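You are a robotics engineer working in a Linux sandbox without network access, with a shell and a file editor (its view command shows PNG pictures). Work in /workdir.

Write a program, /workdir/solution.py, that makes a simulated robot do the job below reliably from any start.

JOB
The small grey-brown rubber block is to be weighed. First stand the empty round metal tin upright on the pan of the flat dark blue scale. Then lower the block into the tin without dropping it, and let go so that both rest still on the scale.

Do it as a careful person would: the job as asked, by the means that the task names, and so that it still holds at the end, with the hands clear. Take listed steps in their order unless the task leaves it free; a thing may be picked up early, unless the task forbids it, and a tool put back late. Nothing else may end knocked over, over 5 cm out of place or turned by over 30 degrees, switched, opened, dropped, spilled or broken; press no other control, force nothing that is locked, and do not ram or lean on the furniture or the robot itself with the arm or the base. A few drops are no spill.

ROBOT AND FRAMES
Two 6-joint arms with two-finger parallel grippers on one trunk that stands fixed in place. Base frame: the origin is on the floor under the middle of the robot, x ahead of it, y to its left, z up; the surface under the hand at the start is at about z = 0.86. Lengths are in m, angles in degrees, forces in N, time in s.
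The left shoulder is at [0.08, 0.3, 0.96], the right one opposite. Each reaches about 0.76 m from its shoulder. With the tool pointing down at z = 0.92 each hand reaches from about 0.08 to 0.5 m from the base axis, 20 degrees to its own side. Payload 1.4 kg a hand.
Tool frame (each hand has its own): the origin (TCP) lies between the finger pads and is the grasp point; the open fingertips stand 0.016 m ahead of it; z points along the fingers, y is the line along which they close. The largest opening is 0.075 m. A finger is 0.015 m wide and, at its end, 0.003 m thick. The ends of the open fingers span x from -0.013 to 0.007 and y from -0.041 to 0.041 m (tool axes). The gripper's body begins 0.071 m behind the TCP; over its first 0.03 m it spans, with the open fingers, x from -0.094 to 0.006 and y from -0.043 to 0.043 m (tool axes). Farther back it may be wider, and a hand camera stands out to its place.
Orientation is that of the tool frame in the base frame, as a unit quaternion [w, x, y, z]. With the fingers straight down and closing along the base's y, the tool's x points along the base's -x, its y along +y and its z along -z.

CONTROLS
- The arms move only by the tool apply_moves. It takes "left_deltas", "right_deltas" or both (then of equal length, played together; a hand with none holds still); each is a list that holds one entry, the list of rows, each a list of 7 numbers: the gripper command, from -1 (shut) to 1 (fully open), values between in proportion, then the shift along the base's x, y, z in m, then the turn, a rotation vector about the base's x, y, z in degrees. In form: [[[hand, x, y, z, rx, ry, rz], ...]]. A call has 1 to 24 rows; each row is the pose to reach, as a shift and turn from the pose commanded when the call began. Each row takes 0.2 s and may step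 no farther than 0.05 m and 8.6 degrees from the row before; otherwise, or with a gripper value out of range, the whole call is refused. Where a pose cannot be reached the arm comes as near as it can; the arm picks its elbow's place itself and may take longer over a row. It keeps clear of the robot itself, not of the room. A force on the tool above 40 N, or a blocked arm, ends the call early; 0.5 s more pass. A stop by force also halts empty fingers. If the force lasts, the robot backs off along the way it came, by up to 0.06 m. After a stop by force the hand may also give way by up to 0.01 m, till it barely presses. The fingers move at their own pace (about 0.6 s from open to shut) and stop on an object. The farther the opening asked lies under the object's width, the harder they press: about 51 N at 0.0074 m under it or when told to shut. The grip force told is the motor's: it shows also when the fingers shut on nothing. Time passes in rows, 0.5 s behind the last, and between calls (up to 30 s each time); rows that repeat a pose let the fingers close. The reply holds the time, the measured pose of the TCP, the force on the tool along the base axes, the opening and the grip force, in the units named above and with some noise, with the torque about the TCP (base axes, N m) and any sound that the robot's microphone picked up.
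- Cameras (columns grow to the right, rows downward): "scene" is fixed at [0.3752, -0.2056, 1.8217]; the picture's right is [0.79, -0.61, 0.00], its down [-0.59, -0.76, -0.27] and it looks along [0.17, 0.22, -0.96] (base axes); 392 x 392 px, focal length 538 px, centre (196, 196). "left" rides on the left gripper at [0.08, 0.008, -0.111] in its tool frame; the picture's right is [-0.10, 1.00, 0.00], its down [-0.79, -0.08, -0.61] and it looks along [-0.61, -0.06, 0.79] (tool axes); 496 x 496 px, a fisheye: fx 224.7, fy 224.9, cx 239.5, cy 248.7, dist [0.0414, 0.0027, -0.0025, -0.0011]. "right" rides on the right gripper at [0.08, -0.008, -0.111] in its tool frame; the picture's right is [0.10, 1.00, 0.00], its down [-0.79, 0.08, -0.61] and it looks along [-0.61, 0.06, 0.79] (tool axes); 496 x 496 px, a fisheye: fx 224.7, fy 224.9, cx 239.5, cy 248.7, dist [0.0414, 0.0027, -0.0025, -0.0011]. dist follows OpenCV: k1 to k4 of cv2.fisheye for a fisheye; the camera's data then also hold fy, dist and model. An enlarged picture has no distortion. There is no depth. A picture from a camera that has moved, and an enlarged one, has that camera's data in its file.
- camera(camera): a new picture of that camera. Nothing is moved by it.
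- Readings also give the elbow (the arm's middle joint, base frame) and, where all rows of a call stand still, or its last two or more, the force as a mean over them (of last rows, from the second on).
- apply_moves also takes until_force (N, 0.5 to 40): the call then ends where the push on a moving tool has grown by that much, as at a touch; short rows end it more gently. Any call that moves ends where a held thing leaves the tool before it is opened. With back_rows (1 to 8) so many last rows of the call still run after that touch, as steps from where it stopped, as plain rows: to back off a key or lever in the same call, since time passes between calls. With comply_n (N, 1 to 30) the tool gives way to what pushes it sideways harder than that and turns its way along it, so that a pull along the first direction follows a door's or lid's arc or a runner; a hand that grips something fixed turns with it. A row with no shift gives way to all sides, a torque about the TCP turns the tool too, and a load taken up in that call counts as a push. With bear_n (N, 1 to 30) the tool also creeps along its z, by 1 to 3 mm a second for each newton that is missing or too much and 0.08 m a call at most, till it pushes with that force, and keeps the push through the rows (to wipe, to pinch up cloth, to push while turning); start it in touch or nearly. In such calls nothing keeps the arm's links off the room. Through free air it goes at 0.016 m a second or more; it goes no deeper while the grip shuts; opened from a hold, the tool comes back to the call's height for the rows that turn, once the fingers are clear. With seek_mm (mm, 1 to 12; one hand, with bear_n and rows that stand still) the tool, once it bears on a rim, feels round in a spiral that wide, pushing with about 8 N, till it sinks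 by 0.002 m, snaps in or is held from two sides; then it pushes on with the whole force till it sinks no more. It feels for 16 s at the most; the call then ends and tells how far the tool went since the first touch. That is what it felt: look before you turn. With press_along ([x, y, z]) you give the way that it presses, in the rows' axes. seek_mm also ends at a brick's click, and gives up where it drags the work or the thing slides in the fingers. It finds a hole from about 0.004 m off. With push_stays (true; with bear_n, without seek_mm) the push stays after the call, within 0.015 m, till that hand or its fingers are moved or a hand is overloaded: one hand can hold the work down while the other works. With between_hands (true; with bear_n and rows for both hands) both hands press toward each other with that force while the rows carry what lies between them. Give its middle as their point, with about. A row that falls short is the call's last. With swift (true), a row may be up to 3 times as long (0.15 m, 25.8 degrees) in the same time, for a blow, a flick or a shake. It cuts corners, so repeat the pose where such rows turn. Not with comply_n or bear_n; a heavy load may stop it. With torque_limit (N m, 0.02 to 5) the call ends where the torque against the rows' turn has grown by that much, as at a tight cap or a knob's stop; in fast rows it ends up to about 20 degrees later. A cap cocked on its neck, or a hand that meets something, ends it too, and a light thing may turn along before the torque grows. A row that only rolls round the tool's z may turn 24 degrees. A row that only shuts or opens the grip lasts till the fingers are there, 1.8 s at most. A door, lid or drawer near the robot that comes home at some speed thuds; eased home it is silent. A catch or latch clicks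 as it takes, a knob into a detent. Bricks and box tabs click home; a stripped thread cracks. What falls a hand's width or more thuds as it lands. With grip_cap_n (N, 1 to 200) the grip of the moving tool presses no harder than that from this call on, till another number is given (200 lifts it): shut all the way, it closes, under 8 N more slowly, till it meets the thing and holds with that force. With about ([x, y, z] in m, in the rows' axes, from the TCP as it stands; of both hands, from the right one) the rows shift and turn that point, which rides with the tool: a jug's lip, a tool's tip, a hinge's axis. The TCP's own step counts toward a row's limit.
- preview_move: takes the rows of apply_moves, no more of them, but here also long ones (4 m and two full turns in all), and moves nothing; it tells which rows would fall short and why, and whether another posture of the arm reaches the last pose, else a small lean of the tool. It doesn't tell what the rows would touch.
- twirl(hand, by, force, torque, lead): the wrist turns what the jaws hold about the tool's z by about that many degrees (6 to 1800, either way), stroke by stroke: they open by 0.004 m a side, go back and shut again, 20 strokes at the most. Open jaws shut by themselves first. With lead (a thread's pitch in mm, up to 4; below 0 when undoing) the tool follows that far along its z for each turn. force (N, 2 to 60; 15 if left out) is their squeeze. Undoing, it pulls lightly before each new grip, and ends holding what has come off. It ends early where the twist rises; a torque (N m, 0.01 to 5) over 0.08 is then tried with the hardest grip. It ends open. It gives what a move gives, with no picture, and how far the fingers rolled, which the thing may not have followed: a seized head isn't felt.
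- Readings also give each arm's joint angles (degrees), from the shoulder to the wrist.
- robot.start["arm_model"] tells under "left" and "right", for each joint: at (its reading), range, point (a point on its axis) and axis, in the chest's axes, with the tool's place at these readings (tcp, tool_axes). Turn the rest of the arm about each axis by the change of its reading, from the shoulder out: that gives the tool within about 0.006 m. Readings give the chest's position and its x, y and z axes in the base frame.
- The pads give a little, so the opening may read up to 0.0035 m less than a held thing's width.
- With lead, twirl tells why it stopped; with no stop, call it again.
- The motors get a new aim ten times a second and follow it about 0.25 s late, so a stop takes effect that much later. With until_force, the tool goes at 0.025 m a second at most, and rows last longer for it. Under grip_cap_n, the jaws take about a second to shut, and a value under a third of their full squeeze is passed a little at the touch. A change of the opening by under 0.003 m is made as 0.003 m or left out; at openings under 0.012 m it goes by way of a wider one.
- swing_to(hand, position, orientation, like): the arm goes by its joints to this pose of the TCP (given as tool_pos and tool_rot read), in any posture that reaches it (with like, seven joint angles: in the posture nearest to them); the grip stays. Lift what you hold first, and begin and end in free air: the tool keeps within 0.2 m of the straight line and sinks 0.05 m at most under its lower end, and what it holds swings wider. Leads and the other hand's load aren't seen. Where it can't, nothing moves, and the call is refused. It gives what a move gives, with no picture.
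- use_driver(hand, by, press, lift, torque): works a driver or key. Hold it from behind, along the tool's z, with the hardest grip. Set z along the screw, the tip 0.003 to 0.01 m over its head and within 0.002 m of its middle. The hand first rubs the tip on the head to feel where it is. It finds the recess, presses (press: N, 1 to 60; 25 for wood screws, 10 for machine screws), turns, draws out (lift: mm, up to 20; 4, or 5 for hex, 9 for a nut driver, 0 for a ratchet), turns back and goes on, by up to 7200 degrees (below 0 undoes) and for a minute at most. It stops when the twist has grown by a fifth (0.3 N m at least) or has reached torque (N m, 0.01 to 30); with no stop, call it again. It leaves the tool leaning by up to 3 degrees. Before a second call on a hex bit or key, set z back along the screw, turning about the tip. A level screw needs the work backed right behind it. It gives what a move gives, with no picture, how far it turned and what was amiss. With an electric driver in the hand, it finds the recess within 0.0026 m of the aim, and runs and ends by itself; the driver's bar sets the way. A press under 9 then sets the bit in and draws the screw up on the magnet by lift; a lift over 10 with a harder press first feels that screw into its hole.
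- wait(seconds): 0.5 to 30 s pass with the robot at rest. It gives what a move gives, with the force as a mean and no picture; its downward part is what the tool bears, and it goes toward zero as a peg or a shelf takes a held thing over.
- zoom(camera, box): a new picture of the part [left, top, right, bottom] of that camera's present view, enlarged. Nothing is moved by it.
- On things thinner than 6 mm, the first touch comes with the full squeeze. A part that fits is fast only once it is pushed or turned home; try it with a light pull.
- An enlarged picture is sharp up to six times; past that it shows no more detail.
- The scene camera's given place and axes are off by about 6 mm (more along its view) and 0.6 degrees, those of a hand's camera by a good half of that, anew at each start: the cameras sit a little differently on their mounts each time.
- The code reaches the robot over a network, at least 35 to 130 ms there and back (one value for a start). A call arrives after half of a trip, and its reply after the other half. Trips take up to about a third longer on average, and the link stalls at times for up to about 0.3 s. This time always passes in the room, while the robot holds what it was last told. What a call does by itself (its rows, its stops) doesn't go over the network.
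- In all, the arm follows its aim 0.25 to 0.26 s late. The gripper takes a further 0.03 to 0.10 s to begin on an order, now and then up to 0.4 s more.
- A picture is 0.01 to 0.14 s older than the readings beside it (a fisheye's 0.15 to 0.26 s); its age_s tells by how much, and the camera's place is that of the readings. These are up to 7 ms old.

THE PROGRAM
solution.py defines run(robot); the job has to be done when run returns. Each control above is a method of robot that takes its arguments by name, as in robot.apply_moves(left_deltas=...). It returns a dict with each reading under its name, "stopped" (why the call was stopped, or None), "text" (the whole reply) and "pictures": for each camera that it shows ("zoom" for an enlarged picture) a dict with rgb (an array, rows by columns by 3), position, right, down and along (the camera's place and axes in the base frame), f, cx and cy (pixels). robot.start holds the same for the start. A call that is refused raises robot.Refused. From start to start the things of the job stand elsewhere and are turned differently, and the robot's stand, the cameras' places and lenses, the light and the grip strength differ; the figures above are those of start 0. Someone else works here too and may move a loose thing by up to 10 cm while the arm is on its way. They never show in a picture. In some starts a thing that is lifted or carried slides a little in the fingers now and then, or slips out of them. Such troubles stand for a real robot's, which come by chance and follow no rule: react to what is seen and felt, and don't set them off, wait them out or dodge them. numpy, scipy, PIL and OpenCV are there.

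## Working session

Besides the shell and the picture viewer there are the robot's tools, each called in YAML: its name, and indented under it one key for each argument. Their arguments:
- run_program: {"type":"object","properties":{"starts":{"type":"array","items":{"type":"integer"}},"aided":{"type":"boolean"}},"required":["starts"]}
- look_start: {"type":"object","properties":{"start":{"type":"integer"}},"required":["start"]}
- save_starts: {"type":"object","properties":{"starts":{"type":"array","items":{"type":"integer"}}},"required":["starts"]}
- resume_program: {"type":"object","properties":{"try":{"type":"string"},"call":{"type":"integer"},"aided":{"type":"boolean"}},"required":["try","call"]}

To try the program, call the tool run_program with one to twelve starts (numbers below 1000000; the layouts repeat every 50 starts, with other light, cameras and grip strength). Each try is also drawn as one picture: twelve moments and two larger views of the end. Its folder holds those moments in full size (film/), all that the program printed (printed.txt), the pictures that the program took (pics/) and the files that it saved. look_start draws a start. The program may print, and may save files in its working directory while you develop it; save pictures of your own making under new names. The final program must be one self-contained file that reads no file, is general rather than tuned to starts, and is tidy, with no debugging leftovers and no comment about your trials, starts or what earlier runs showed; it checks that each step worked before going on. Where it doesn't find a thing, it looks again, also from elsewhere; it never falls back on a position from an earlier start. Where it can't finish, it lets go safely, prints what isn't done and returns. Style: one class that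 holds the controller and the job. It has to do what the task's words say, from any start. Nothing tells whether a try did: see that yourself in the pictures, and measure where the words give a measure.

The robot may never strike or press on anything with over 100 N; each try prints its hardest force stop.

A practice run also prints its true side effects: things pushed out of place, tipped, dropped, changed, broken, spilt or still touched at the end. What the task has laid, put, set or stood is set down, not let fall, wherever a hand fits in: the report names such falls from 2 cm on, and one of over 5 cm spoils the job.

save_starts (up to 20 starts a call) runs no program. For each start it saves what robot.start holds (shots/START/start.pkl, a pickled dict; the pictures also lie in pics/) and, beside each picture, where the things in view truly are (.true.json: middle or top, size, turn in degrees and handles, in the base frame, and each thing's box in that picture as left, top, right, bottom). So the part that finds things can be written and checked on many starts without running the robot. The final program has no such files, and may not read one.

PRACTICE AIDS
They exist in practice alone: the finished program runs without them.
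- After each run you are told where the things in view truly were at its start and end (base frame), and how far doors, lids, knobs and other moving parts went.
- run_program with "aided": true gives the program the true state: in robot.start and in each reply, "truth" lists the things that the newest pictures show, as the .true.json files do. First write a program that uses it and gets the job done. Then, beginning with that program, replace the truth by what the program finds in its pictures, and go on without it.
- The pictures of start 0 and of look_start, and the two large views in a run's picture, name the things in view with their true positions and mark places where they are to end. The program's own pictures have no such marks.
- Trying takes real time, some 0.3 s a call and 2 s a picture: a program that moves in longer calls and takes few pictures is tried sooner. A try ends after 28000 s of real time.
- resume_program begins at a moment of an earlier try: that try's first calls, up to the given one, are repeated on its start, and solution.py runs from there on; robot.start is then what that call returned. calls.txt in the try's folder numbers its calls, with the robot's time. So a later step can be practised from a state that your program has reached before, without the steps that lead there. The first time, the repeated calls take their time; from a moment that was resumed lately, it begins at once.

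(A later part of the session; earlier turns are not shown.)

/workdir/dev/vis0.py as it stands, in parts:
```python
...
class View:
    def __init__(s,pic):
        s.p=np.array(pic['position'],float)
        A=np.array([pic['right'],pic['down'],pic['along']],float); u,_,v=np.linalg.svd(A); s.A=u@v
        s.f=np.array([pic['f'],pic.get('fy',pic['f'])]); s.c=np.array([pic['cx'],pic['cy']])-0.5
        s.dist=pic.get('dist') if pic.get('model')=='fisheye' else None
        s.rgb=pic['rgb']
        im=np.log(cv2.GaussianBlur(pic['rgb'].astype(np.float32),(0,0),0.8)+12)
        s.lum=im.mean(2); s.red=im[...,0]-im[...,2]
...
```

View /workdir/v.png

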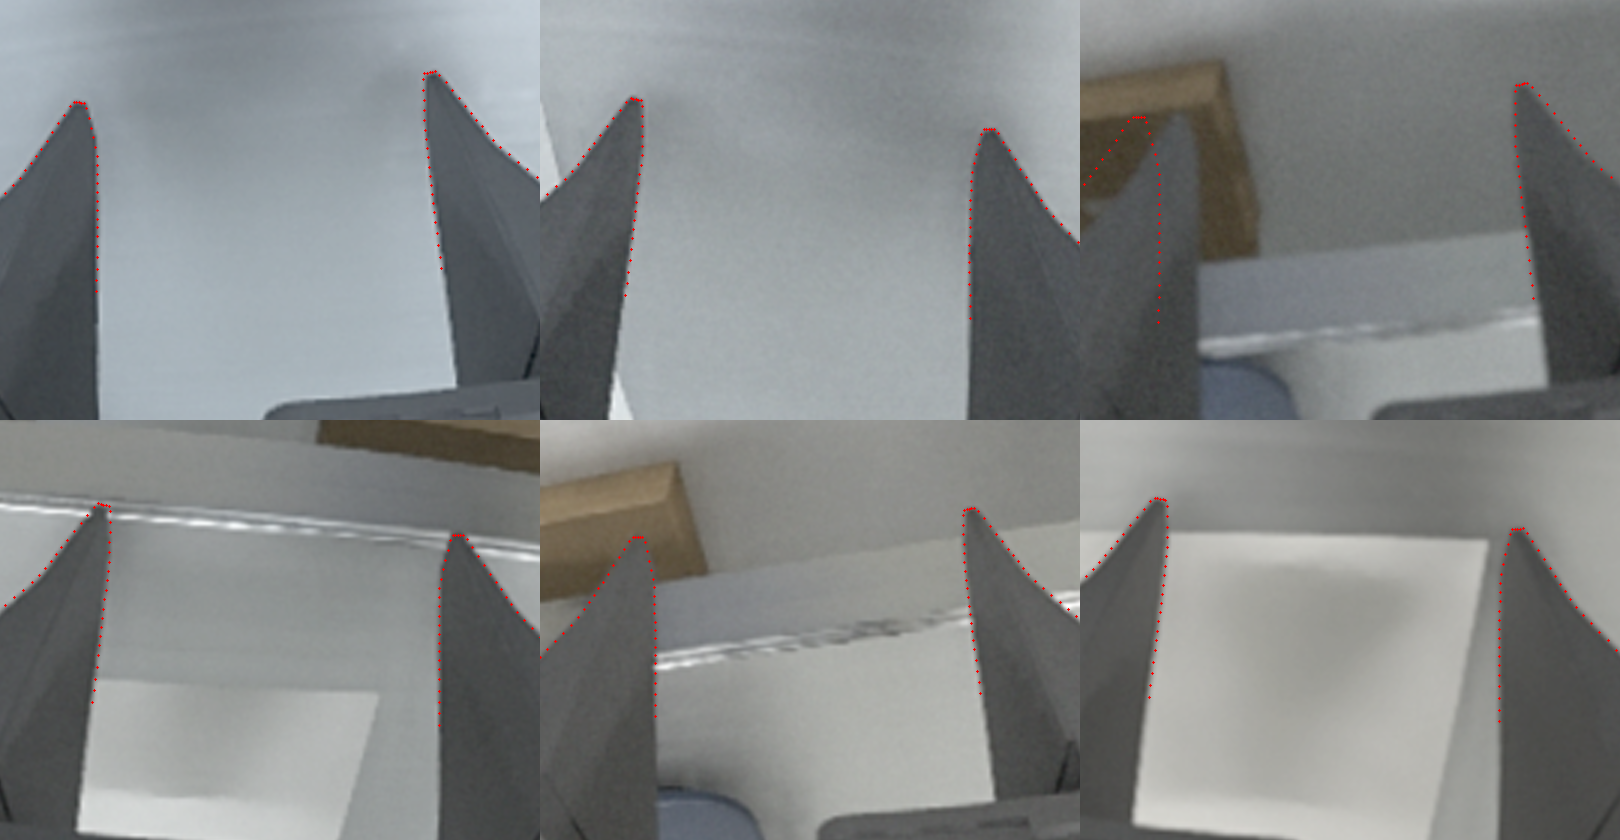

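```bash
mkdir -p /workdir/src; cd /workdir; cat > src/a_geom.py <<'E'
"""Weigh the rubber block: stand the tin on the scale's pan, then lower the block into it.

Poses are 4 x 4 matrices in the base frame; most helpers also take stacks of them.
A thing's own frame has its origin in the middle of its foot and z upward.
"""
from types import SimpleNamespace

import cv2
import numpy as np
from scipy.spatial import ConvexHull
from scipy.spatial.transform import Rotation

ARMS = ("left", "right")
BENCH = 0.86
SIZE = {"scale": np.array([0.27, 0.24, 0.022]),
        "tin": np.array([0.11, 0.11, 0.05]),
        "block": np.array([0.078, 0.052, 0.022])}
TIN_RADIUS = SIZE["tin"][0] / 2
TIN_FLOOR = 0.002
PAN_MIDDLE, PAN_SIZE = np.array([0.018, 0.0]), np.array([0.19, 0.216])
DISPLAY_MIDDLE = np.array([-0.1, 0.0])
FULL_OPENING = 0.075


# ---------------------------------------------------------------- geometry

def unit(v):
    return v / np.maximum(np.linalg.norm(v, axis=-1, keepdims=True), 1e-12)


def shift(x=0.0, y=0.0, z=0.0):
    place = np.stack(np.broadcast_arrays(x, y, z), -1)
    pose = np.tile(np.eye(4), place.shape[:-1] + (1, 1))
    pose[..., :3, 3] = place
    return pose


def turn(axis, degrees):
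    """A turn about the axis 0, 1 or 2."""
    angle, i, j = np.radians(degrees), (axis + 1) % 3, (axis + 2) % 3
    pose = np.tile(np.eye(4), np.shape(angle) + (1, 1))
    pose[..., i, i] = pose[..., j, j] = np.cos(angle)
    pose[..., j, i], pose[..., i, j] = np.sin(angle), -np.sin(angle)
    return pose


def nudged(pose, twist):
    """The pose shifted by twist[:3] and turned about its own origin by twist[3:] (radians)."""
    out = pose.copy()
    out[:3, :3] = Rotation.from_rotvec(twist[3:]).as_matrix() @ pose[:3, :3]
    out[:3, 3] += twist[:3]
    return out


def twist_between(start, end):
    spin = Rotation.from_matrix(end[:3, :3] @ start[:3, :3].T).as_rotvec()
    return np.r_[end[:3, 3] - start[:3, 3], spin]


def carried(pose, points):
    return points @ np.swapaxes(pose[..., :3, :3], -1, -2) + pose[..., None, :3, 3]


def yaw_of(pose):
    return np.degrees(np.arctan2(pose[..., 1, 0], pose[..., 0, 0]))


def lean_of(pose):
    return np.degrees(np.arccos(np.clip(pose[2, 2], -1, 1)))


def hand_axes(tilt, lean=0.0):
    """Fingers down, then tilted forward about their closing line, then leant to the left."""
    return turn(0, lean) @ turn(1, 180 - np.asarray(tilt, float))


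def rounded_slab(size, corner, layers):
    """Points on a slab with round corners; layers lists (height, inset)."""
    arc = np.radians(np.linspace(0, 90, 13))
    return np.array([[sx * (size[0] / 2 - corner + (corner - inset) * np.cos(a)),
                      sy * (size[1] / 2 - corner + (corner - inset) * np.sin(a)), z]
                     for sx in (1, -1) for sy in (1, -1) for z, inset in layers for a in arc])


def rounded_box(size, radius):
    arc = np.radians(np.linspace(0, 90, 5))
    low = [(radius * (1 - np.sin(a)), radius * (1 - np.cos(a))) for a in arc]
    return rounded_slab(size, radius, low + [(size[2] - z, inset) for z, inset in low])


SURFACE = {"scale": rounded_slab(SIZE["scale"], 0.018, [(0.018, 0), (0.022, 0)]),
           "tin": rounded_slab(SIZE["tin"], TIN_RADIUS, [(0.0, 0), (0.05, 0)]),
           "block": rounded_box(SIZE["block"], 0.007)}

# A finger's outline as its hand's camera sees it: tool x, distance from the pad's face, tool z.
FINGER = np.array([[-26.6, 0, -15], [-19.9, 0, -4], [-13.7, 0, 4], [-6.6, 0, 12], [6.6, -0.6, 12],
                   [7, 2.2, 12], [4.3, 6.6, 0], [4.3, 8.9, -12], [4.3, 14.1, -24], [4.3, 18.2, -34]]) / 1000
FINGER_ROOT = np.array([[7, 0, -60], [7, 30, -50], [-94, 0, -45], [-94, 30, -45], [-60, 0, -35]]) / 1000


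def finger_points(points, opening, side):
    return (points + [0, opening / 2, 0]) * [1, side, 1]


E
cat > src/b_vision.py <<'E'
# ---------------------------------------------------------------- pictures

DIRECTIONS = 16


def colour_planes(rgb):
    """Log brightness and log red over blue: their steps don't depend on exposure or colour cast."""
    logs = np.log(rgb.astype(np.float32) + 12)
    return logs.mean(2), logs[..., 0] - logs[..., 2]


def make_view(picture):
    pose = np.eye(4)
    axes = np.transpose([picture["right"], picture["down"], picture["along"]])
    pose[:3, :3], pose[:3, 3] = Rotation.from_matrix(axes).as_matrix(), picture["position"]
    bright, red = colour_planes(picture["rgb"])
    view = SimpleNamespace(pose=pose, bright=bright, red=red, edges={},
                           focal=np.array([picture["f"], picture.get("fy", picture["f"])]),
                           centre=np.array([picture["cx"], picture["cy"]]) - 0.5,
                           dist=picture["dist"] if picture.get("model") == "fisheye" else None)
    view.free = np.zeros(bright.shape, np.uint8)
    view.free[3:-3, 3:-3] = 1
    if view.dist is not None:
        lit = cv2.GaussianBlur(picture["rgb"].max(2), (0, 0), 2) > 12
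        rows, columns = np.indices(bright.shape)
        inner = np.hypot(columns - view.centre[0], rows - view.centre[1]) < 0.45 * len(bright)
        view.free &= cv2.erode((lit | inner).astype(np.uint8), np.ones((13, 13), np.uint8))
    return view


def project(view, points):
    local = (points - view.pose[:3, 3]) @ view.pose[:3, :3]
    if view.dist is None:
        return view.centre + view.focal * local[..., :2] / np.maximum(local[..., 2:], 1e-3)
    aside = np.maximum(np.hypot(local[..., 0], local[..., 1]), 1e-9)
    angle = np.arctan2(aside, local[..., 2])
    bent = np.minimum(angle, 1.7)
    bent = angle * (1 + sum(k * bent ** (2 * i + 2) for i, k in enumerate(view.dist)))
    return view.centre + view.focal * local[..., :2] * (bent / aside)[..., None]


def sample(image, pixels):
    grid = np.atleast_3d(pixels if pixels.ndim == 3 else pixels[None]).astype(np.float32)
    values = cv2.remap(image, grid[..., 0], grid[..., 1], cv2.INTER_LINEAR)
    return values if pixels.ndim == 3 else values[0]


def cover(view, points, margin=3):
    """A mask of the pixels that the convex body through these points hides."""
    mask = np.zeros_like(view.free)
    border = silhouette(points, view.pose[:3, 3], 60)[0]
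    polygon = np.clip(project(view, border), -2000, 2000).round().astype(np.int32)
    cv2.fillPoly(mask, [polygon], 1)
    cv2.polylines(mask, [polygon], True, 1, 2 * margin)
    return mask


def edge_maps(view, kind):
    """For each outward direction, how much each pixel looks like an edge of this kind of thing."""
    if kind not in view.edges:
        def slopes(plane, blur):
            smooth = cv2.GaussianBlur(plane, (0, 0), blur)
            return [cv2.Sobel(smooth, cv2.CV_32F, i, 1 - i, scale=0.125) for i in (1, 0)]

        def soft(value, half):
            value = np.maximum(value, 0)
            return value / (value + half)

        (bx, by), (rx, ry) = slopes(view.bright, 0.7), slopes(view.red, 1.3)
        maps = []
        for angle in np.arange(DIRECTIONS) * 2 * np.pi / DIRECTIONS:
            c, s = float(np.cos(angle)), float(np.sin(angle))
            step, askew = c * bx + s * by, 0.6 * np.abs(c * by - s * bx) + 0.004
            tint = c * rx + s * ry
            tint = np.sign(tint) * np.maximum(np.abs(tint) - 0.5 * np.abs(c * ry - s * rx), 0)
            if kind == "scale":
                maps.append(soft(tint - 0.005, 0.04))
            elif kind == "block":
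                maps.append(soft(-tint - 0.002, 0.012) * (0.5 + 0.7 * soft(np.abs(step) - askew, 0.03)))
            elif kind == "tin":
                maps.append(soft(np.abs(step) - askew, 0.025))
            else:
                maps.append(soft(step - askew, 0.08))
        view.edges[kind] = np.array(maps)
    return view.edges[kind]


def widened(maps, radius):
    kernel = cv2.getStructuringElement(cv2.MORPH_ELLIPSE, (2 * radius + 1,) * 2)
    return np.array([cv2.GaussianBlur(cv2.dilate(m, kernel), (0, 0), 0.7 * radius) for m in maps])


def direction_index(normals):
    angle = np.arctan2(normals[:, 1], normals[:, 0])
    return np.round(angle * DIRECTIONS / (2 * np.pi)).astype(int) % DIRECTIONS


def spaced(line, eye, count):
    """Points and tangents along a line, evenly spaced as seen from the eye."""
    run = np.r_[0, np.cumsum(np.linalg.norm(np.diff(unit(line - eye), axis=0), axis=1))]
    marks = (np.arange(count) + 0.5) / count * run[-1]
    before, after = (np.stack([np.interp(marks + d * run[-1], run, axis) for axis in line.T], 1)
                     for d in (-1e-3, 1e-3))
    return (before + after) / 2, unit(after - before)


def silhouette(points, eye, count):
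    """The outline of a convex body, running clockwise in the picture."""
    rays = unit(points - eye)
    hull = ConvexHull(np.vstack([rays, np.zeros(3)]), qhull_options="QJ")
    border = np.setdiff1d(hull.simplices[(hull.simplices == len(rays)).any(1)], len(rays))
    ahead = unit(rays[border].mean(0))
    right = unit(np.cross(ahead, [0.3, 0.5, 0.1]))
    order = border[np.argsort(np.arctan2(rays[border] @ np.cross(ahead, right), rays[border] @ right))]
    return spaced(points[np.r_[order, order[0]]], eye, count)


def contour(kind, eye):
    """Edge points and tangents of a thing, in its own frame, for an eye in that frame."""
    if kind == "fingers":
        parts = [spaced(finger_points(FINGER, FULL_OPENING, side)[::side], eye, 50) for side in (1, -1)]
        return tuple(np.vstack(part) for part in zip(*parts))
    points, tangents = silhouette(SURFACE[kind], eye, 200 if kind == "scale" else 100)
    if kind == "tin":
        angle = np.linspace(2 * np.pi, 0, 97)
        rim = np.c_[(TIN_RADIUS - 0.0006) * np.c_[np.cos(angle), np.sin(angle)], np.full(97, SIZE["tin"][2])]
        rim_points, rim_tangents = spaced(rim, eye, 120)
        wall = points[:, 2] < SIZE["tin"][2] - 0.004
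        points, tangents = np.vstack([rim_points, points[wall][::2]]), np.vstack([rim_tangents, tangents[wall][::2]])
    return points, tangents


def drawn(view, kind, pose, modes):
    """A thing's edge in the picture: pixels, outward normals and their motion under each mode."""
    points, tangents = contour(kind, carried(np.linalg.inv(pose), view.pose[None, :3, 3])[0])
    points = carried(pose, points)
    pixels = project(view, points)
    along = unit(project(view, points + 1e-4 * tangents @ pose[:3, :3].T) - pixels)
    motion = np.stack([project(view, points + 1e-2 * (m[:3] + np.cross(m[3:], points - pose[:3, 3]))) - pixels
                       for m in modes], -1) / 1e-2
    return pixels, np.c_[along[:, 1], -along[:, 0]], motion


def looked_up(maps, index, pixels):
    """Bilinear values of maps[index[i]] at pixels[i, ...]."""
    _, height, width = maps.shape
    grid = np.clip(pixels, 0, [width - 1, height - 1])
    grid[..., 1] += index[:, None] * height
    return sample(maps.reshape(-1, width), grid)


def refine(view, kind, guess, modes, amounts, free):
    """Pull a thing's edge onto the nearest edges in the picture."""
    maps = edge_maps(view, kind)
    for reach in (6, 5, 4, 3, 2, 2):
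        pixels, normals, motion = drawn(view, kind, nudged(guess, amounts @ modes), modes)
        steps = np.arange(-reach, reach + 0.1, 0.5)
        lines = pixels[:, None] + steps[:, None] * normals[:, None]
        strength = looked_up(maps, direction_index(normals), lines)
        best = steps[(strength * np.exp(-0.5 * (steps / reach) ** 2)).argmax(1)]
        peak = strength ** 4 * (np.abs(steps - best[:, None]) < 1.6)
        offset = peak @ steps / (peak.sum(1) + 1e-12)
        shown = sample(free, pixels) > 0
        found = shown * peak.max(1) ** 0.25
        slope = np.einsum("nd,ndk->nk", normals, motion)
        change = np.zeros(len(modes))
        for _ in range(5):
            weight = 0.5 * found / (1 + ((offset - slope @ change) / (0.35 * reach)) ** 2)
            firmness = slope.T @ (slope * weight[:, None]) + np.eye(len(modes))
            change = np.linalg.solve(firmness, slope.T @ (weight * offset) - amounts)
        amounts = amounts + change
    match = (found * np.exp(-0.5 * (offset - slope @ change) ** 2)).sum() / max(shown.sum(), 0.3 * len(shown))
    return SimpleNamespace(pose=nudged(guess, amounts @ modes), match=match, shown=shown.mean(),
                           surprise=np.linalg.norm(amounts))


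def fit(view, kind, guess, modes, hidden=0):
    """Find a thing near a guess. Each mode is a twist by which the guess may well be off."""
    modes = np.asarray(modes, float)
    free = view.free * (1 - hidden)
    pixels, normals, motion = drawn(view, kind, guess, modes)
    index = direction_index(normals)
    spread = np.median(np.linalg.norm(motion, axis=(1, 2)))
    rng = np.random.default_rng(0)
    trials = np.vstack([np.zeros(len(modes)), 1.4 * rng.standard_normal((3000, len(modes)))])
    for radius in (int(np.clip(spread / 4, 2, 7)), 2, 1):
        maps = np.where(free, widened(edge_maps(view, kind), radius), np.float32(0.2))
        score = looked_up(maps, index, pixels[:, None] + np.swapaxes(motion @ trials.T, 1, 2)).mean(0)
        score -= 0.002 * (trials ** 2).sum(1)
        leaders = trials[np.argsort(-score)[:60]]
        scatter = np.minimum(0.5, 1.2 * radius / np.maximum(np.abs(motion).max(1).mean(0), 1e-6))
        trials = np.repeat(leaders, 40, 0) + scatter * rng.standard_normal((2400, len(modes)))
    starts = [np.zeros(len(modes))]
    for leader in leaders:
        if len(starts) < 5 and all(np.abs(motion @ (leader - s)).mean() > 2 for s in starts):
            starts.append(leader)
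    fits = [refine(view, kind, guess, modes, s, free) for s in starts]
    return max(fits, key=lambda f: f.match - 0.003 * f.surprise ** 2)


def loose(shifts, degrees, axes=np.eye(3)):
    """Modes for independent shifts along and turns about three axes."""
    scales = np.r_[shifts, np.radians(degrees)]
    return (scales[:, None] * np.kron(np.eye(2), axes[:3, :3].T))[scales > 0]


def tint_of(view, pose, half_size, height):
    """The median redness of a level rectangle on a thing."""
    x, y = np.meshgrid(*(np.linspace(-h, h, 15) for h in half_size))
    pixels = project(view, carried(pose, np.c_[x.ravel(), y.ravel(), np.full(x.size, height)]))
    inside = sample(view.free, pixels) > 0
    return np.median(sample(view.red, pixels)[inside]) if inside.any() else np.nan


def plan_view(view, height, pitch):
    """The work area at one height, redrawn as seen from straight above."""
    x, y = np.meshgrid(np.arange(0.2, 0.95, pitch), np.arange(-0.55, 0.55, pitch))
    pixels = project(view, np.dstack([x, y, np.full(x.shape, height)]))
    free = cv2.erode(sample(view.free, pixels), np.ones((5, 5), np.uint8))
    return SimpleNamespace(x=x, y=y, free=free, edges={},
                           bright=sample(view.bright, pixels), red=sample(view.red, pixels))


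def candidates(view, kind, count):
    """The likeliest places (x, y, yaw) of a thing on the bench, by the outline of its top."""
    pitch = 0.004 if kind == "scale" else 0.002
    plan = plan_view(view, BENCH + SIZE[kind][2], pitch)
    maps = widened(edge_maps(plan, kind) * plan.free, 1)
    pad = int(SIZE[kind][0] / pitch)
    maps = np.pad(maps, ((0, 0), (pad, pad), (pad, pad)))
    points, tangents = silhouette(SURFACE[kind], np.array([0, 0, 10.0]), 48)
    yaws = {"scale": np.arange(-90, 90, 3), "tin": [0], "block": np.arange(-90, 90, 7.5)}[kind]
    height, width = plan.x.shape
    scores = np.zeros((len(yaws), height, width), np.float32)
    for score, yaw in zip(scores, yaws):
        offsets = np.round(carried(turn(2, yaw), points) / pitch).astype(int) + pad
        normals = carried(turn(2, yaw + 90), tangents)
        for (i, j, _), k in zip(offsets, direction_index(normals)):
            score += maps[k, j:j + height, i:i + width]
    best, places = scores.max(0), []
    for _ in range(count):
        at = np.unravel_index(best.argmax(), best.shape)
        places.append((plan.x[at], plan.y[at], yaws[scores[:, at[0], at[1]].argmax()]))
        best[np.hypot(plan.x - plan.x[at], plan.y - plan.y[at]) < 0.02] = 0
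    return places


E
cat > dev/t_scene.py <<'E'
import sys,pickle,json,time; sys.path.insert(0,'dev')
exec(open('src/a_geom.py').read()+open('src/b_vision.py').read())
NAME={'scale':'bench scale','tin':'tack tin','block':'crepe rubber block'}
for i in range(35):
    d=pickle.load(open(f'shots/{i}/start.pkl','rb')); T={t['name']:t for t in json.load(open(f'shots/{i}/pics/000_scene.true.json'))['things']}
    v=make_view(d['pictures']['scene']); s=f'{i:2d}'; t0=time.time()
    pl=plan_view(v,BENCH,0.01); ref=np.median(pl.red[(pl.free>0)&(pl.x>0.45)])
    for k in NAME:
        F=[fit(v,k,shift(x,y,BENCH)@turn(2,a),loose([0.003,0.003,0.004],[0,0,0 if k=='tin' else 3])) for x,y,a in candidates(v,k,1 if k=='scale' else 3)]
        F.sort(key=lambda f:-f.match); f=F[0]
        e=(f.pose[:3,3]-np.r_[T[NAME[k]]['centre'][:2],BENCH])*1000
        s+=f" | {k} {e.round(0)} {(yaw_of(f.pose)-T[NAME[k]]['yaw']+45)%90-45 if k!='tin' else 0:.1f} "+' '.join(f"{g.match:.2f}({tint_of(v,g.pose,SIZE[k][:2]*0.3,0.022)-ref:.2f})" for g in F)
    print(s,round(time.time()-t0,1))
E
python3 dev/t_scene.py
```

```text
 0 | scale [ -0.   1. -15.] -0.0 0.63(-0.42) | tin [-4.  0. -3.] 0.0 0.69(-0.07) 0.49(-0.02) 0.45(-0.87) | block [-3.  0. -0.] 1.2 0.58(0.11) 0.47(0.56) 0.40(0.15) 1.1
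 1 | scale [14. -5.  1.] 0.4 0.64(-0.38) | tin [15. -6.  3.] 0.0 0.69(-0.08) 0.48(-0.55) 0.47(-0.81) | block [13. -6.  3.] 0.5 0.63(0.11) 0.35(0.59) 0.34(0.58) 0.7
 2 | scale [  2.  -9. -11.] 0.5 0.60(-0.41) | tin [-0. -7. -0.] 0.0 0.68(-0.08) 0.42(-0.00) 0.39(-0.01) | block [ 1. -8. -1.] 2.1 0.61(0.12) 0.34(0.61) 0.32(-0.41) 1.0
 3 | scale [ -6.   6. -11.] 0.8 0.65(-0.45) | tin [-4.  7.  3.] 0.0 0.74(-0.07) 0.41(-0.01) 0.40(-0.01) | block [-2.  4. -0.] 1.9 0.77(0.11) 0.36(0.08) 0.32(0.62) 1.1
 4 | scale [ 4. -1. -9.] -0.5 0.63(-0.36) | tin [-2. -1. -1.] 0.0 0.67(-0.08) 0.46(-0.83) 0.45(-0.76) | block [-1.  1.  1.] -0.6 0.50(0.12) 0.30(0.58) 0.30(0.58) 1.1
 5 | scale [-3. 12. -7.] 0.3 0.65(-0.43) | tin [-2.  9.  2.] 0.0 0.68(-0.06) 0.47(-0.01) 0.44(-0.01) | block [-1.  8.  0.] 1.8 0.42(0.10) 0.35(-0.08) 0.28(0.14) 1.1
 6 | scale [ -1.  -0. -10.] 0.2 0.48(-0.38) | tin [-3.  1. -1.] 0.0 0.69(-0.07) 0.44(-0.81) 0.40(-0.01) | block [-1.  1. -1.] -0.6 0.62(0.12) 0.33(0.01) 0.27(0.61) 1.1
 7 | scale [ -6.   2. -10.] -0.4 0.57(-0.36) | tin [-11.   2.  -1.] 0.0 0.67(-0.09) 0.55(-0.01) 0.48(-0.01) | block [-10.   4.   0.] -1.3 0.65(0.11) 0.33(0.60) 0.28(0.59) 1.2
 8 | scale [ 9. -0. -4.] 0.4 0.48(-0.38) | tin [ 9. -0. -0.] 0.0 0.68(-0.07) 0.43(-0.80) 0.39(-0.02) | block [ 8. -2.  2.] 0.3 0.57(0.12) 0.39(0.56) 0.32(-0.03) 1.1
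 9 | scale [ 5.  0. -4.] 0.2 0.68(-0.44) | tin [ 6. -2.  4.] 0.0 0.69(-0.06) 0.49(0.06) 0.45(-0.01) | block [ 5. -2.  0.] -0.1 0.65(0.11) 0.39(-0.08) 0.36(-0.12) 1.1
10 | scale [ -8.   8. -13.] 0.3 0.58(-0.42) | tin [-10.   8.  -2.] 0.0 0.67(-0.07) 0.43(-0.01) 0.41(-0.01) | block [-9.  8. -0.] 0.2 0.61(0.11) 0.37(-0.01) 0.29(0.62) 1.1
11 | scale [ 8.  3. -2.] -0.1 0.45(-0.34) | tin [ 9. -0.  0.] 0.0 0.72(-0.08) 0.45(-0.38) 0.41(-0.01) | block [5. 2. 0.] -0.5 0.65(0.11) 0.38(-0.03) 0.27(0.52) 1.2
12 | scale [-6.  4. -8.] 0.2 0.39(-0.33) | tin [-6.  5. -2.] 0.0 0.63(-0.07) 0.46(-0.81) 0.39(-0.02) | block [-3.  3. -1.] 0.3 0.57(0.12) 0.37(0.60) 0.34(0.04) 1.1
13 | scale [14. -3. -4.] -0.5 0.56(-0.43) | tin [11. -5.  2.] 0.0 0.71(-0.07) 0.46(-0.00) 0.42(-0.01) | block [11. -2. -0.] -0.6 0.72(0.12) 0.36(-0.34) 0.35(-0.17) 1.2
14 | scale [-14.   7.  -3.] 0.8 0.64(-0.43) | tin [-13.   7.   2.] 0.0 0.69(-0.07) 0.40(-0.01) 0.38(-0.01) | block [-11.   5.   1.] -0.4 0.67(0.12) 0.38(0.57) 0.31(0.03) 1.1
15 | scale [-5.  4. -8.] -0.2 0.68(-0.44) | tin [-6.  1. -4.] 0.0 0.70(-0.06) 0.69(-0.06) 0.44(0.00) | block [-6.  4. -1.] 0.3 0.66(0.12) 0.36(-0.36) 0.31(0.14) 1.1
16 | scale [ -4. -10.  -5.] -0.3 0.66(-0.43) | tin [ -7. -10.   2.] 0.0 0.69(-0.07) 0.42(-0.01) 0.38(-0.01) | block [ -6. -10.   1.] 0.1 0.73(0.12) 0.47(0.11) 0.43(0.58) 1.1
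17 | scale [ 9.  1. -4.] 0.1 0.58(-0.45) | tin [ 9.  1. -0.] 0.0 0.63(-0.07) 0.55(-0.01) 0.52(-0.01) | block [ 9. -1.  2.] -1.1 0.64(0.11) 0.35(0.13) 0.31(0.14) 0.8
18 | scale [  2.  11. -11.] 0.8 0.64(-0.42) | tin [ 5. 15. -2.] 0.0 0.69(-0.08) 0.45(0.00) 0.44(0.00) | block [ 5. 12. -1.] 4.1 0.58(0.12) 0.44(0.06) 0.36(0.10) 0.8
19 | scale [10. 11. -3.] 0.1 0.67(-0.39) | tin [ 9. 10.  2.] 0.0 0.67(-0.07) 0.45(-0.80) 0.39(-0.01) | block [ 8. 10.  2.] 0.3 0.71(0.12) 0.30(0.60) 0.29(0.58) 0.8
20 | scale [-2. -7. -2.] 0.4 0.69(-0.45) | tin [-2. -9.  2.] 0.0 0.73(-0.07) 0.53(-0.06) 0.35(-0.01) | block [ -16. -177.    2.] -21.1 0.38(0.11) 0.38(0.08) 0.27(0.11) 0.8
21 | scale [ -3. -14.  -8.] 0.1 0.56(-0.40) | tin [ -1. -14.   1.] 0.0 0.78(-0.06) 0.59(-0.06) 0.48(0.00) | block [ -2. -14.  -1.] 0.4 0.44(0.11) 0.37(0.57) 0.30(0.14) 0.8
22 | scale [ 9.  2. -8.] -0.3 0.70(-0.45) | tin [6. 0. 2.] 0.0 0.75(-0.07) 0.47(-0.01) 0.44(0.00) | block [ 7.  2. -1.] -0.8 0.62(0.11) 0.36(0.12) 0.33(0.01) 1.0
23 | scale [  4.  -6. -14.] 0.3 0.62(-0.41) | tin [-0. -2. -1.] 0.0 0.72(-0.08) 0.43(-0.26) 0.43(-0.01) | block [ 2. -2.  1.] 0.3 0.60(0.12) 0.30(0.54) 0.30(0.60) 1.0
24 | scale [ -2.   3. -10.] -0.0 0.63(-0.45) | tin [-4.  5.  0.] 0.0 0.70(-0.07) 0.50(-0.02) 0.50(-0.02) | block [ 346. -397.    5.] -21.5 0.41(0.05) 0.36(-0.01) 0.32(0.12) 1.0
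25 | scale [ 4.  6. -5.] 0.0 0.65(-0.45) | tin [4. 4. 2.] 0.0 0.72(-0.06) 0.45(-0.01) 0.38(-0.02) | block [ 5.  5. -2.] 1.6 0.48(0.11) 0.36(-0.08) 0.33(0.01) 1.0
26 | scale [  8.  -4. -12.] 0.2 0.60(-0.43) | tin [ 8. -1.  1.] 0.0 0.71(-0.07) 0.52(-0.06) 0.43(0.01) | block [ 99. 187.   2.] 2.2 0.35(-0.14) 0.35(0.10) 0.33(-0.20) 0.9
27 | scale [ -4.  11. -11.] 0.4 0.65(-0.43) | tin [-3.  8. -2.] 0.0 0.60(-0.06) 0.52(0.03) 0.45(-0.01) | block [-1.  7. -1.] 0.9 0.65(0.11) 0.36(-0.12) 0.34(-0.11) 0.9
28 | scale [ 9. -5. -5.] -0.6 0.67(-0.41) | tin [ 5. -6.  1.] 0.0 0.73(-0.08) 0.53(-0.01) 0.44(-0.02) | block [ 3. -4. -2.] -1.3 0.38(0.10) 0.37(-0.33) 0.37(-0.06) 0.7
29 | scale [-0.  3. -4.] 0.2 0.63(-0.41) | tin [-1.  1.  1.] 0.0 0.69(-0.07) 0.42(-0.83) 0.37(-0.01) | block [-1.  1.  1.] -0.0 0.63(0.11) 0.38(0.57) 0.27(0.13) 0.7
30 | scale [  0. -12.  -5.] 0.2 0.66(-0.44) | tin [  1. -13.   2.] 0.0 0.70(-0.07) 0.44(-0.90) 0.41(-0.89) | block [  0. -13.   1.] 0.1 0.66(0.11) 0.35(0.14) 0.32(0.60) 0.8
31 | scale [-14. -11. -16.] -0.1 0.56(-0.42) | tin [-16. -10.  -2.] 0.0 0.69(-0.08) 0.45(-0.02) 0.43(-0.02) | block [-14. -11.  -2.] 0.8 0.60(0.11) 0.32(0.61) 0.28(-0.01) 0.7
32 | scale [-4.  9. -4.] 0.0 0.69(-0.44) | tin [-5.  8.  1.] 0.0 0.70(-0.07) 0.46(-0.89) 0.39(-0.01) | block [-4.  8.  1.] 0.2 0.70(0.12) 0.35(0.58) 0.31(0.56) 0.8
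33 | scale [ 0.  8. -8.] 0.5 0.67(-0.44) | tin [1. 7. 0.] 0.0 0.69(-0.06) 0.45(-0.01) 0.36(-0.01) | block [ 2.  5. -1.] 1.1 0.58(0.12) 0.36(-0.14) 0.36(-0.27) 0.7
34 | scale [ 6. -3. -5.] 0.0 0.59(-0.44) | tin [ 5. -6.  2.] 0.0 0.72(-0.06) 0.44(-0.01) 0.39(-0.02) | block [ 6. -6.  1.] -0.0 0.60(0.12) 0.36(-0.14) 0.35(-0.01) 0.9
```

```bash
cd /workdir; python3 - <<'E'
s=open('src/b_vision.py').read()
a=s.index('def colour_planes'); b=s.index('def make_view')
s=s[:a]+'''def redness(rgb):
    """Log of red over blue: its differences don't depend on exposure or colour cast."""
    return np.log((rgb[..., 0] + 12) / (rgb[..., 2] + 12))


'''+s[b:]
s=s.replace('''    bright, red = colour_planes(picture["rgb"])
    view = SimpleNamespace(pose=pose, bright=bright, red=red, edges={},''','''    rgb = picture["rgb"].astype(np.float32)
    view = SimpleNamespace(pose=pose, rgb=rgb, edges={},''')
s=s.replace("np.zeros(bright.shape, np.uint8)","np.zeros(rgb.shape[:2], np.uint8)").replace("np.indices(bright.shape)","np.indices(rgb.shape[:2])").replace("0.45 * len(bright)","0.45 * len(rgb)").replace('cv2.GaussianBlur(picture["rgb"].max(2)','cv2.GaussianBlur(rgb.max(2)')
s=s.replace('''        def slopes(plane, blur):
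            smooth = cv2.GaussianBlur(plane, (0, 0), blur)
            return [cv2.Sobel(smooth, cv2.CV_32F, i, 1 - i, scale=0.125) for i in (1, 0)]
''','''        level = cv2.GaussianBlur(view.rgb, (0, 0), 7) + 12

        def slopes(mix, blur):
            smooth = cv2.GaussianBlur(view.rgb, (0, 0), blur)
            return [cv2.Sobel(smooth, cv2.CV_32F, i, 1 - i, scale=0.125) / level @ np.float32(mix) for i in (1, 0)]
''')
s=s.replace("slopes(view.bright, 0.7), slopes(view.red, 1.3)","slopes([0.3, 0.4, 0.3], 0.7), slopes([1, 0, -1], 1.3)")
s=s.replace('''                maps.append(soft(-tint - 0.002, 0.012) * (0.5 + 0.7 * soft(np.abs(step) - askew, 0.03)))''','''                by_tint = soft(-tint - 0.002, 0.012) * (0.5 + 0.7 * soft(np.abs(step) - askew, 0.03))
                maps.append(np.maximum(by_tint, soft(step - askew - 0.03, 0.2)))''')
s=s.replace("np.median(sample(view.red, pixels)[inside])","np.median(redness(sample(view.rgb, pixels))[inside])")
s=s.replace('''    return SimpleNamespace(x=x, y=y, free=free, edges={},
                           bright=sample(view.bright, pixels), red=sample(view.red, pixels))''','''    return SimpleNamespace(x=x, y=y, free=free, rgb=sample(view.rgb, pixels), edges={})''')
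open('src/b_vision.py','w').write(s)
E
sed -i 's/np.median(pl.red\[/np.median(redness(pl.rgb)[/' dev/t_scene.py; python3 dev/t_scene.py
```

```text
 0 | scale [ -0.   1. -15.] -0.0 0.57(-0.42) | tin [-4.  0. -3.] 0.0 0.68(-0.07) 0.45(-0.02) 0.42(-0.87) | block [-3.  0. -1.] 1.3 0.55(0.11) 0.36(-0.13) 0.28(0.62) 0.9
 1 | scale [14. -5. -0.] 0.4 0.61(-0.38) | tin [16. -6.  2.] 0.0 0.69(-0.08) 0.45(-0.32) 0.44(-0.81) | block [14. -6.  2.] 0.2 0.60(0.11) 0.36(-0.21) 0.33(0.58) 0.8
 2 | scale [  1.  -9. -11.] 0.5 0.56(-0.41) | tin [-0. -7. -0.] 0.0 0.67(-0.08) 0.40(-0.00) 0.38(-0.00) | block [ 1. -8. -0.] 2.1 0.55(0.12) 0.37(-0.13) 0.33(0.61) 0.8
 3 | scale [ -6.   6. -10.] 0.8 0.60(-0.45) | tin [-4.  7.  3.] 0.0 0.72(-0.07) 0.40(-0.01) 0.39(-0.01) | block [-2.  4. -1.] 2.0 0.70(0.11) 0.37(-0.24) 0.37(-0.14) 0.8
 4 | scale [  4.  -1. -10.] -0.5 0.59(-0.36) | tin [-2. -1. -1.] 0.0 0.66(-0.08) 0.43(-0.77) 0.42(-0.02) | block [-1.  1.  1.] -0.5 0.46(0.12) 0.30(0.57) 0.29(0.57) 0.9
 5 | scale [-4. 11. -6.] 0.3 0.58(-0.44) | tin [-2.  9.  1.] 0.0 0.66(-0.06) 0.45(-0.01) 0.39(-0.01) | block [-64. 338.   0.] -32.5 0.39(-0.09) 0.38(-0.29) 0.28(0.14) 0.8
 6 | scale [-2. -0. -8.] 0.1 0.43(-0.38) | tin [-3.  1. -1.] 0.0 0.68(-0.07) 0.42(-0.82) 0.39(-0.01) | block [-2.  1. -0.] -0.6 0.55(0.12) 0.36(-0.05) 0.26(0.61) 0.9
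 7 | scale [-6.  2. -9.] -0.4 0.52(-0.36) | tin [-11.   2.  -1.] 0.0 0.66(-0.09) 0.54(-0.01) 0.48(-0.01) | block [-10.   4.  -0.] -1.4 0.58(0.11) 0.37(-0.13) 0.32(0.60) 0.9
 8 | scale [ 9. -0. -4.] 0.4 0.45(-0.38) | tin [ 9. -0. -0.] 0.0 0.67(-0.07) 0.41(-0.80) 0.37(-0.28) | block [ 8. -2.  2.] 0.3 0.53(0.12) 0.38(0.56) 0.33(-0.03) 0.9
 9 | scale [ 5.  0. -3.] 0.2 0.62(-0.44) | tin [ 6. -2.  4.] 0.0 0.67(-0.06) 0.47(0.06) 0.42(-0.01) | block [ 5. -2.  0.] -0.1 0.59(0.11) 0.42(-0.06) 0.41(-0.13) 0.9
10 | scale [ -8.   8. -12.] 0.3 0.53(-0.42) | tin [-10.   8.  -2.] 0.0 0.66(-0.07) 0.42(-0.01) 0.38(0.00) | block [-9.  8. -0.] 0.3 0.57(0.11) 0.36(-0.07) 0.29(0.62) 0.8
11 | scale [ 8.  3. -1.] -0.1 0.42(-0.34) | tin [ 9. -0.  0.] 0.0 0.71(-0.08) 0.44(-0.01) 0.42(-0.01) | block [5. 1. 0.] -0.6 0.61(0.11) 0.39(-0.03) 0.30(0.52) 0.8
12 | scale [-7.  4. -7.] 0.2 0.35(-0.33) | tin [-6.  5. -2.] 0.0 0.62(-0.07) 0.43(-0.81) 0.37(-0.02) | block [-3.  3. -1.] 0.2 0.53(0.12) 0.39(-0.00) 0.35(0.61) 0.9
13 | scale [14. -3. -5.] -0.5 0.52(-0.43) | tin [11. -5.  2.] 0.0 0.71(-0.07) 0.43(-0.00) 0.39(-0.00) | block [11. -2. -0.] -0.6 0.65(0.12) 0.38(-0.10) 0.28(-0.01) 0.8
14 | scale [-13.   7.  -5.] 0.8 0.59(-0.43) | tin [-13.   7.   2.] 0.0 0.69(-0.07) 0.38(-0.01) 0.34(-0.01) | block [-11.   4.   0.] -0.7 0.58(0.12) 0.38(-0.08) 0.38(-0.32) 0.8
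15 | scale [-5.  4. -9.] -0.1 0.62(-0.44) | tin [-6.  2. -3.] 0.0 0.68(-0.06) 0.43(0.02) 0.42(0.00) | block [-6.  4. -2.] 0.4 0.60(0.12) 0.37(-0.36) 0.32(-0.33) 0.8
16 | scale [ -4. -10.  -6.] -0.3 0.62(-0.42) | tin [ -7. -10.   2.] 0.0 0.69(-0.07) 0.39(-0.01) 0.35(-0.01) | block [ -6. -10.   0.] 0.1 0.65(0.12) 0.43(0.58) 0.36(-0.28) 0.9
17 | scale [ 9.  1. -5.] 0.0 0.51(-0.45) | tin [ 9.  1. -0.] 0.0 0.61(-0.07) 0.51(-0.01) 0.48(-0.01) | block [ 8. -1.  2.] -1.0 0.58(0.11) 0.38(-0.12) 0.37(0.15) 1.2
18 | scale [  2.  11. -12.] 0.8 0.59(-0.42) | tin [ 5. 15. -2.] 0.0 0.67(-0.08) 0.44(0.00) 0.42(0.00) | block [ 5. 13. -0.] 3.1 0.60(0.12) 0.47(0.06) 0.37(-0.36) 1.2
19 | scale [10. 11. -3.] 0.2 0.62(-0.39) | tin [10. 10.  0.] 0.0 0.65(-0.07) 0.38(-0.01) 0.38(-0.01) | block [ 8. 10.  2.] 0.5 0.65(0.12) 0.39(-0.08) 0.34(0.62) 1.2
20 | scale [-2. -7. -4.] 0.4 0.64(-0.45) | tin [-2. -9.  2.] 0.0 0.71(-0.07) 0.52(-0.06) 0.34(-0.01) | block [ 67. 203.  -0.] -25.5 0.37(-0.33) 0.37(0.09) 0.36(0.11) 1.2
21 | scale [ -3. -14.  -7.] 0.1 0.50(-0.40) | tin [ -1. -15.   1.] 0.0 0.77(-0.06) 0.57(-0.06) 0.46(0.00) | block [ -2. -14.   0.] 0.1 0.45(0.11) 0.35(-0.19) 0.32(-0.18) 1.2
22 | scale [  9.   2. -11.] -0.3 0.63(-0.45) | tin [6. 0. 2.] 0.0 0.73(-0.07) 0.49(0.03) 0.43(-0.01) | block [ 7.  2. -1.] -0.8 0.56(0.11) 0.38(-0.38) 0.37(-0.23) 0.9
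23 | scale [  4.  -6. -14.] 0.2 0.56(-0.41) | tin [-0. -1. -1.] 0.0 0.71(-0.08) 0.41(-0.24) 0.40(-0.01) | block [ 1. -1.  1.] 0.5 0.54(0.12) 0.37(-0.24) 0.29(0.60) 0.8
24 | scale [ -2.   3. -11.] -0.1 0.57(-0.45) | tin [-4.  5.  0.] 0.0 0.69(-0.07) 0.47(-0.01) 0.46(-0.02) | block [-2.  5. -0.] 0.3 0.50(0.09) 0.42(0.05) 0.35(-0.02) 0.8
25 | scale [ 4.  6. -4.] 0.0 0.60(-0.45) | tin [4. 4. 2.] 0.0 0.70(-0.06) 0.43(-0.01) 0.36(-0.02) | block [ 4.  4. -2.] 1.0 0.53(0.11) 0.37(-0.21) 0.34(-0.02) 0.9
26 | scale [  8.  -3. -11.] 0.2 0.52(-0.43) | tin [ 8. -1.  1.] 0.0 0.69(-0.07) 0.54(-0.06) 0.41(0.01) | block [100. 186.   1.] 2.8 0.38(-0.14) 0.36(-0.10) 0.30(-0.28) 0.8
27 | scale [ -4.  10. -11.] 0.3 0.59(-0.43) | tin [-3.  8. -2.] 0.0 0.60(-0.06) 0.50(0.03) 0.43(-0.01) | block [-1.  7. -1.] 0.9 0.60(0.11) 0.40(-0.07) 0.39(-0.23) 0.8
28 | scale [ 9. -5. -5.] -0.6 0.63(-0.41) | tin [ 5. -6.  1.] 0.0 0.72(-0.08) 0.53(-0.01) 0.43(-0.01) | block [ 5. -4. -1.] -1.0 0.50(0.10) 0.38(-0.06) 0.37(-0.32) 0.9
29 | scale [-1.  3. -4.] 0.2 0.58(-0.41) | tin [-1.  1.  1.] 0.0 0.68(-0.07) 0.39(-0.83) 0.37(-0.01) | block [-1.  1.  1.] 0.0 0.58(0.11) 0.38(0.56) 0.36(-0.06) 0.8
30 | scale [ -0. -12.  -4.] 0.2 0.62(-0.43) | tin [  1. -13.   2.] 0.0 0.69(-0.07) 0.41(-0.89) 0.36(-0.01) | block [  0. -13.   1.] 0.2 0.62(0.11) 0.41(-0.01) 0.37(-0.11) 0.8
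31 | scale [-14. -12. -15.] -0.1 0.52(-0.42) | tin [-16. -10.  -2.] 0.0 0.68(-0.08) 0.44(-0.02) 0.41(-0.85) | block [-14. -11.  -2.] 0.9 0.55(0.11) 0.32(0.60) 0.29(-0.01) 0.8
32 | scale [-4.  8. -5.] 0.1 0.65(-0.44) | tin [-4.  8.  1.] 0.0 0.69(-0.07) 0.43(-0.89) 0.38(-0.01) | block [-4.  7.  0.] 0.4 0.64(0.12) 0.37(-0.16) 0.36(-0.25) 0.8
33 | scale [ 0.  8. -8.] 0.5 0.62(-0.44) | tin [1. 7. 0.] 0.0 0.67(-0.06) 0.43(-0.01) 0.38(0.14) | block [ 2.  5. -1.] 1.1 0.55(0.12) 0.38(-0.09) 0.38(-0.24) 0.8
34 | scale [ 6. -3. -4.] 0.0 0.54(-0.44) | tin [ 5. -6.  2.] 0.0 0.70(-0.06) 0.41(-0.01) 0.40(0.02) | block [ 6. -6.  0.] -0.0 0.57(0.12) 0.38(-0.01) 0.36(-0.08) 0.8
```

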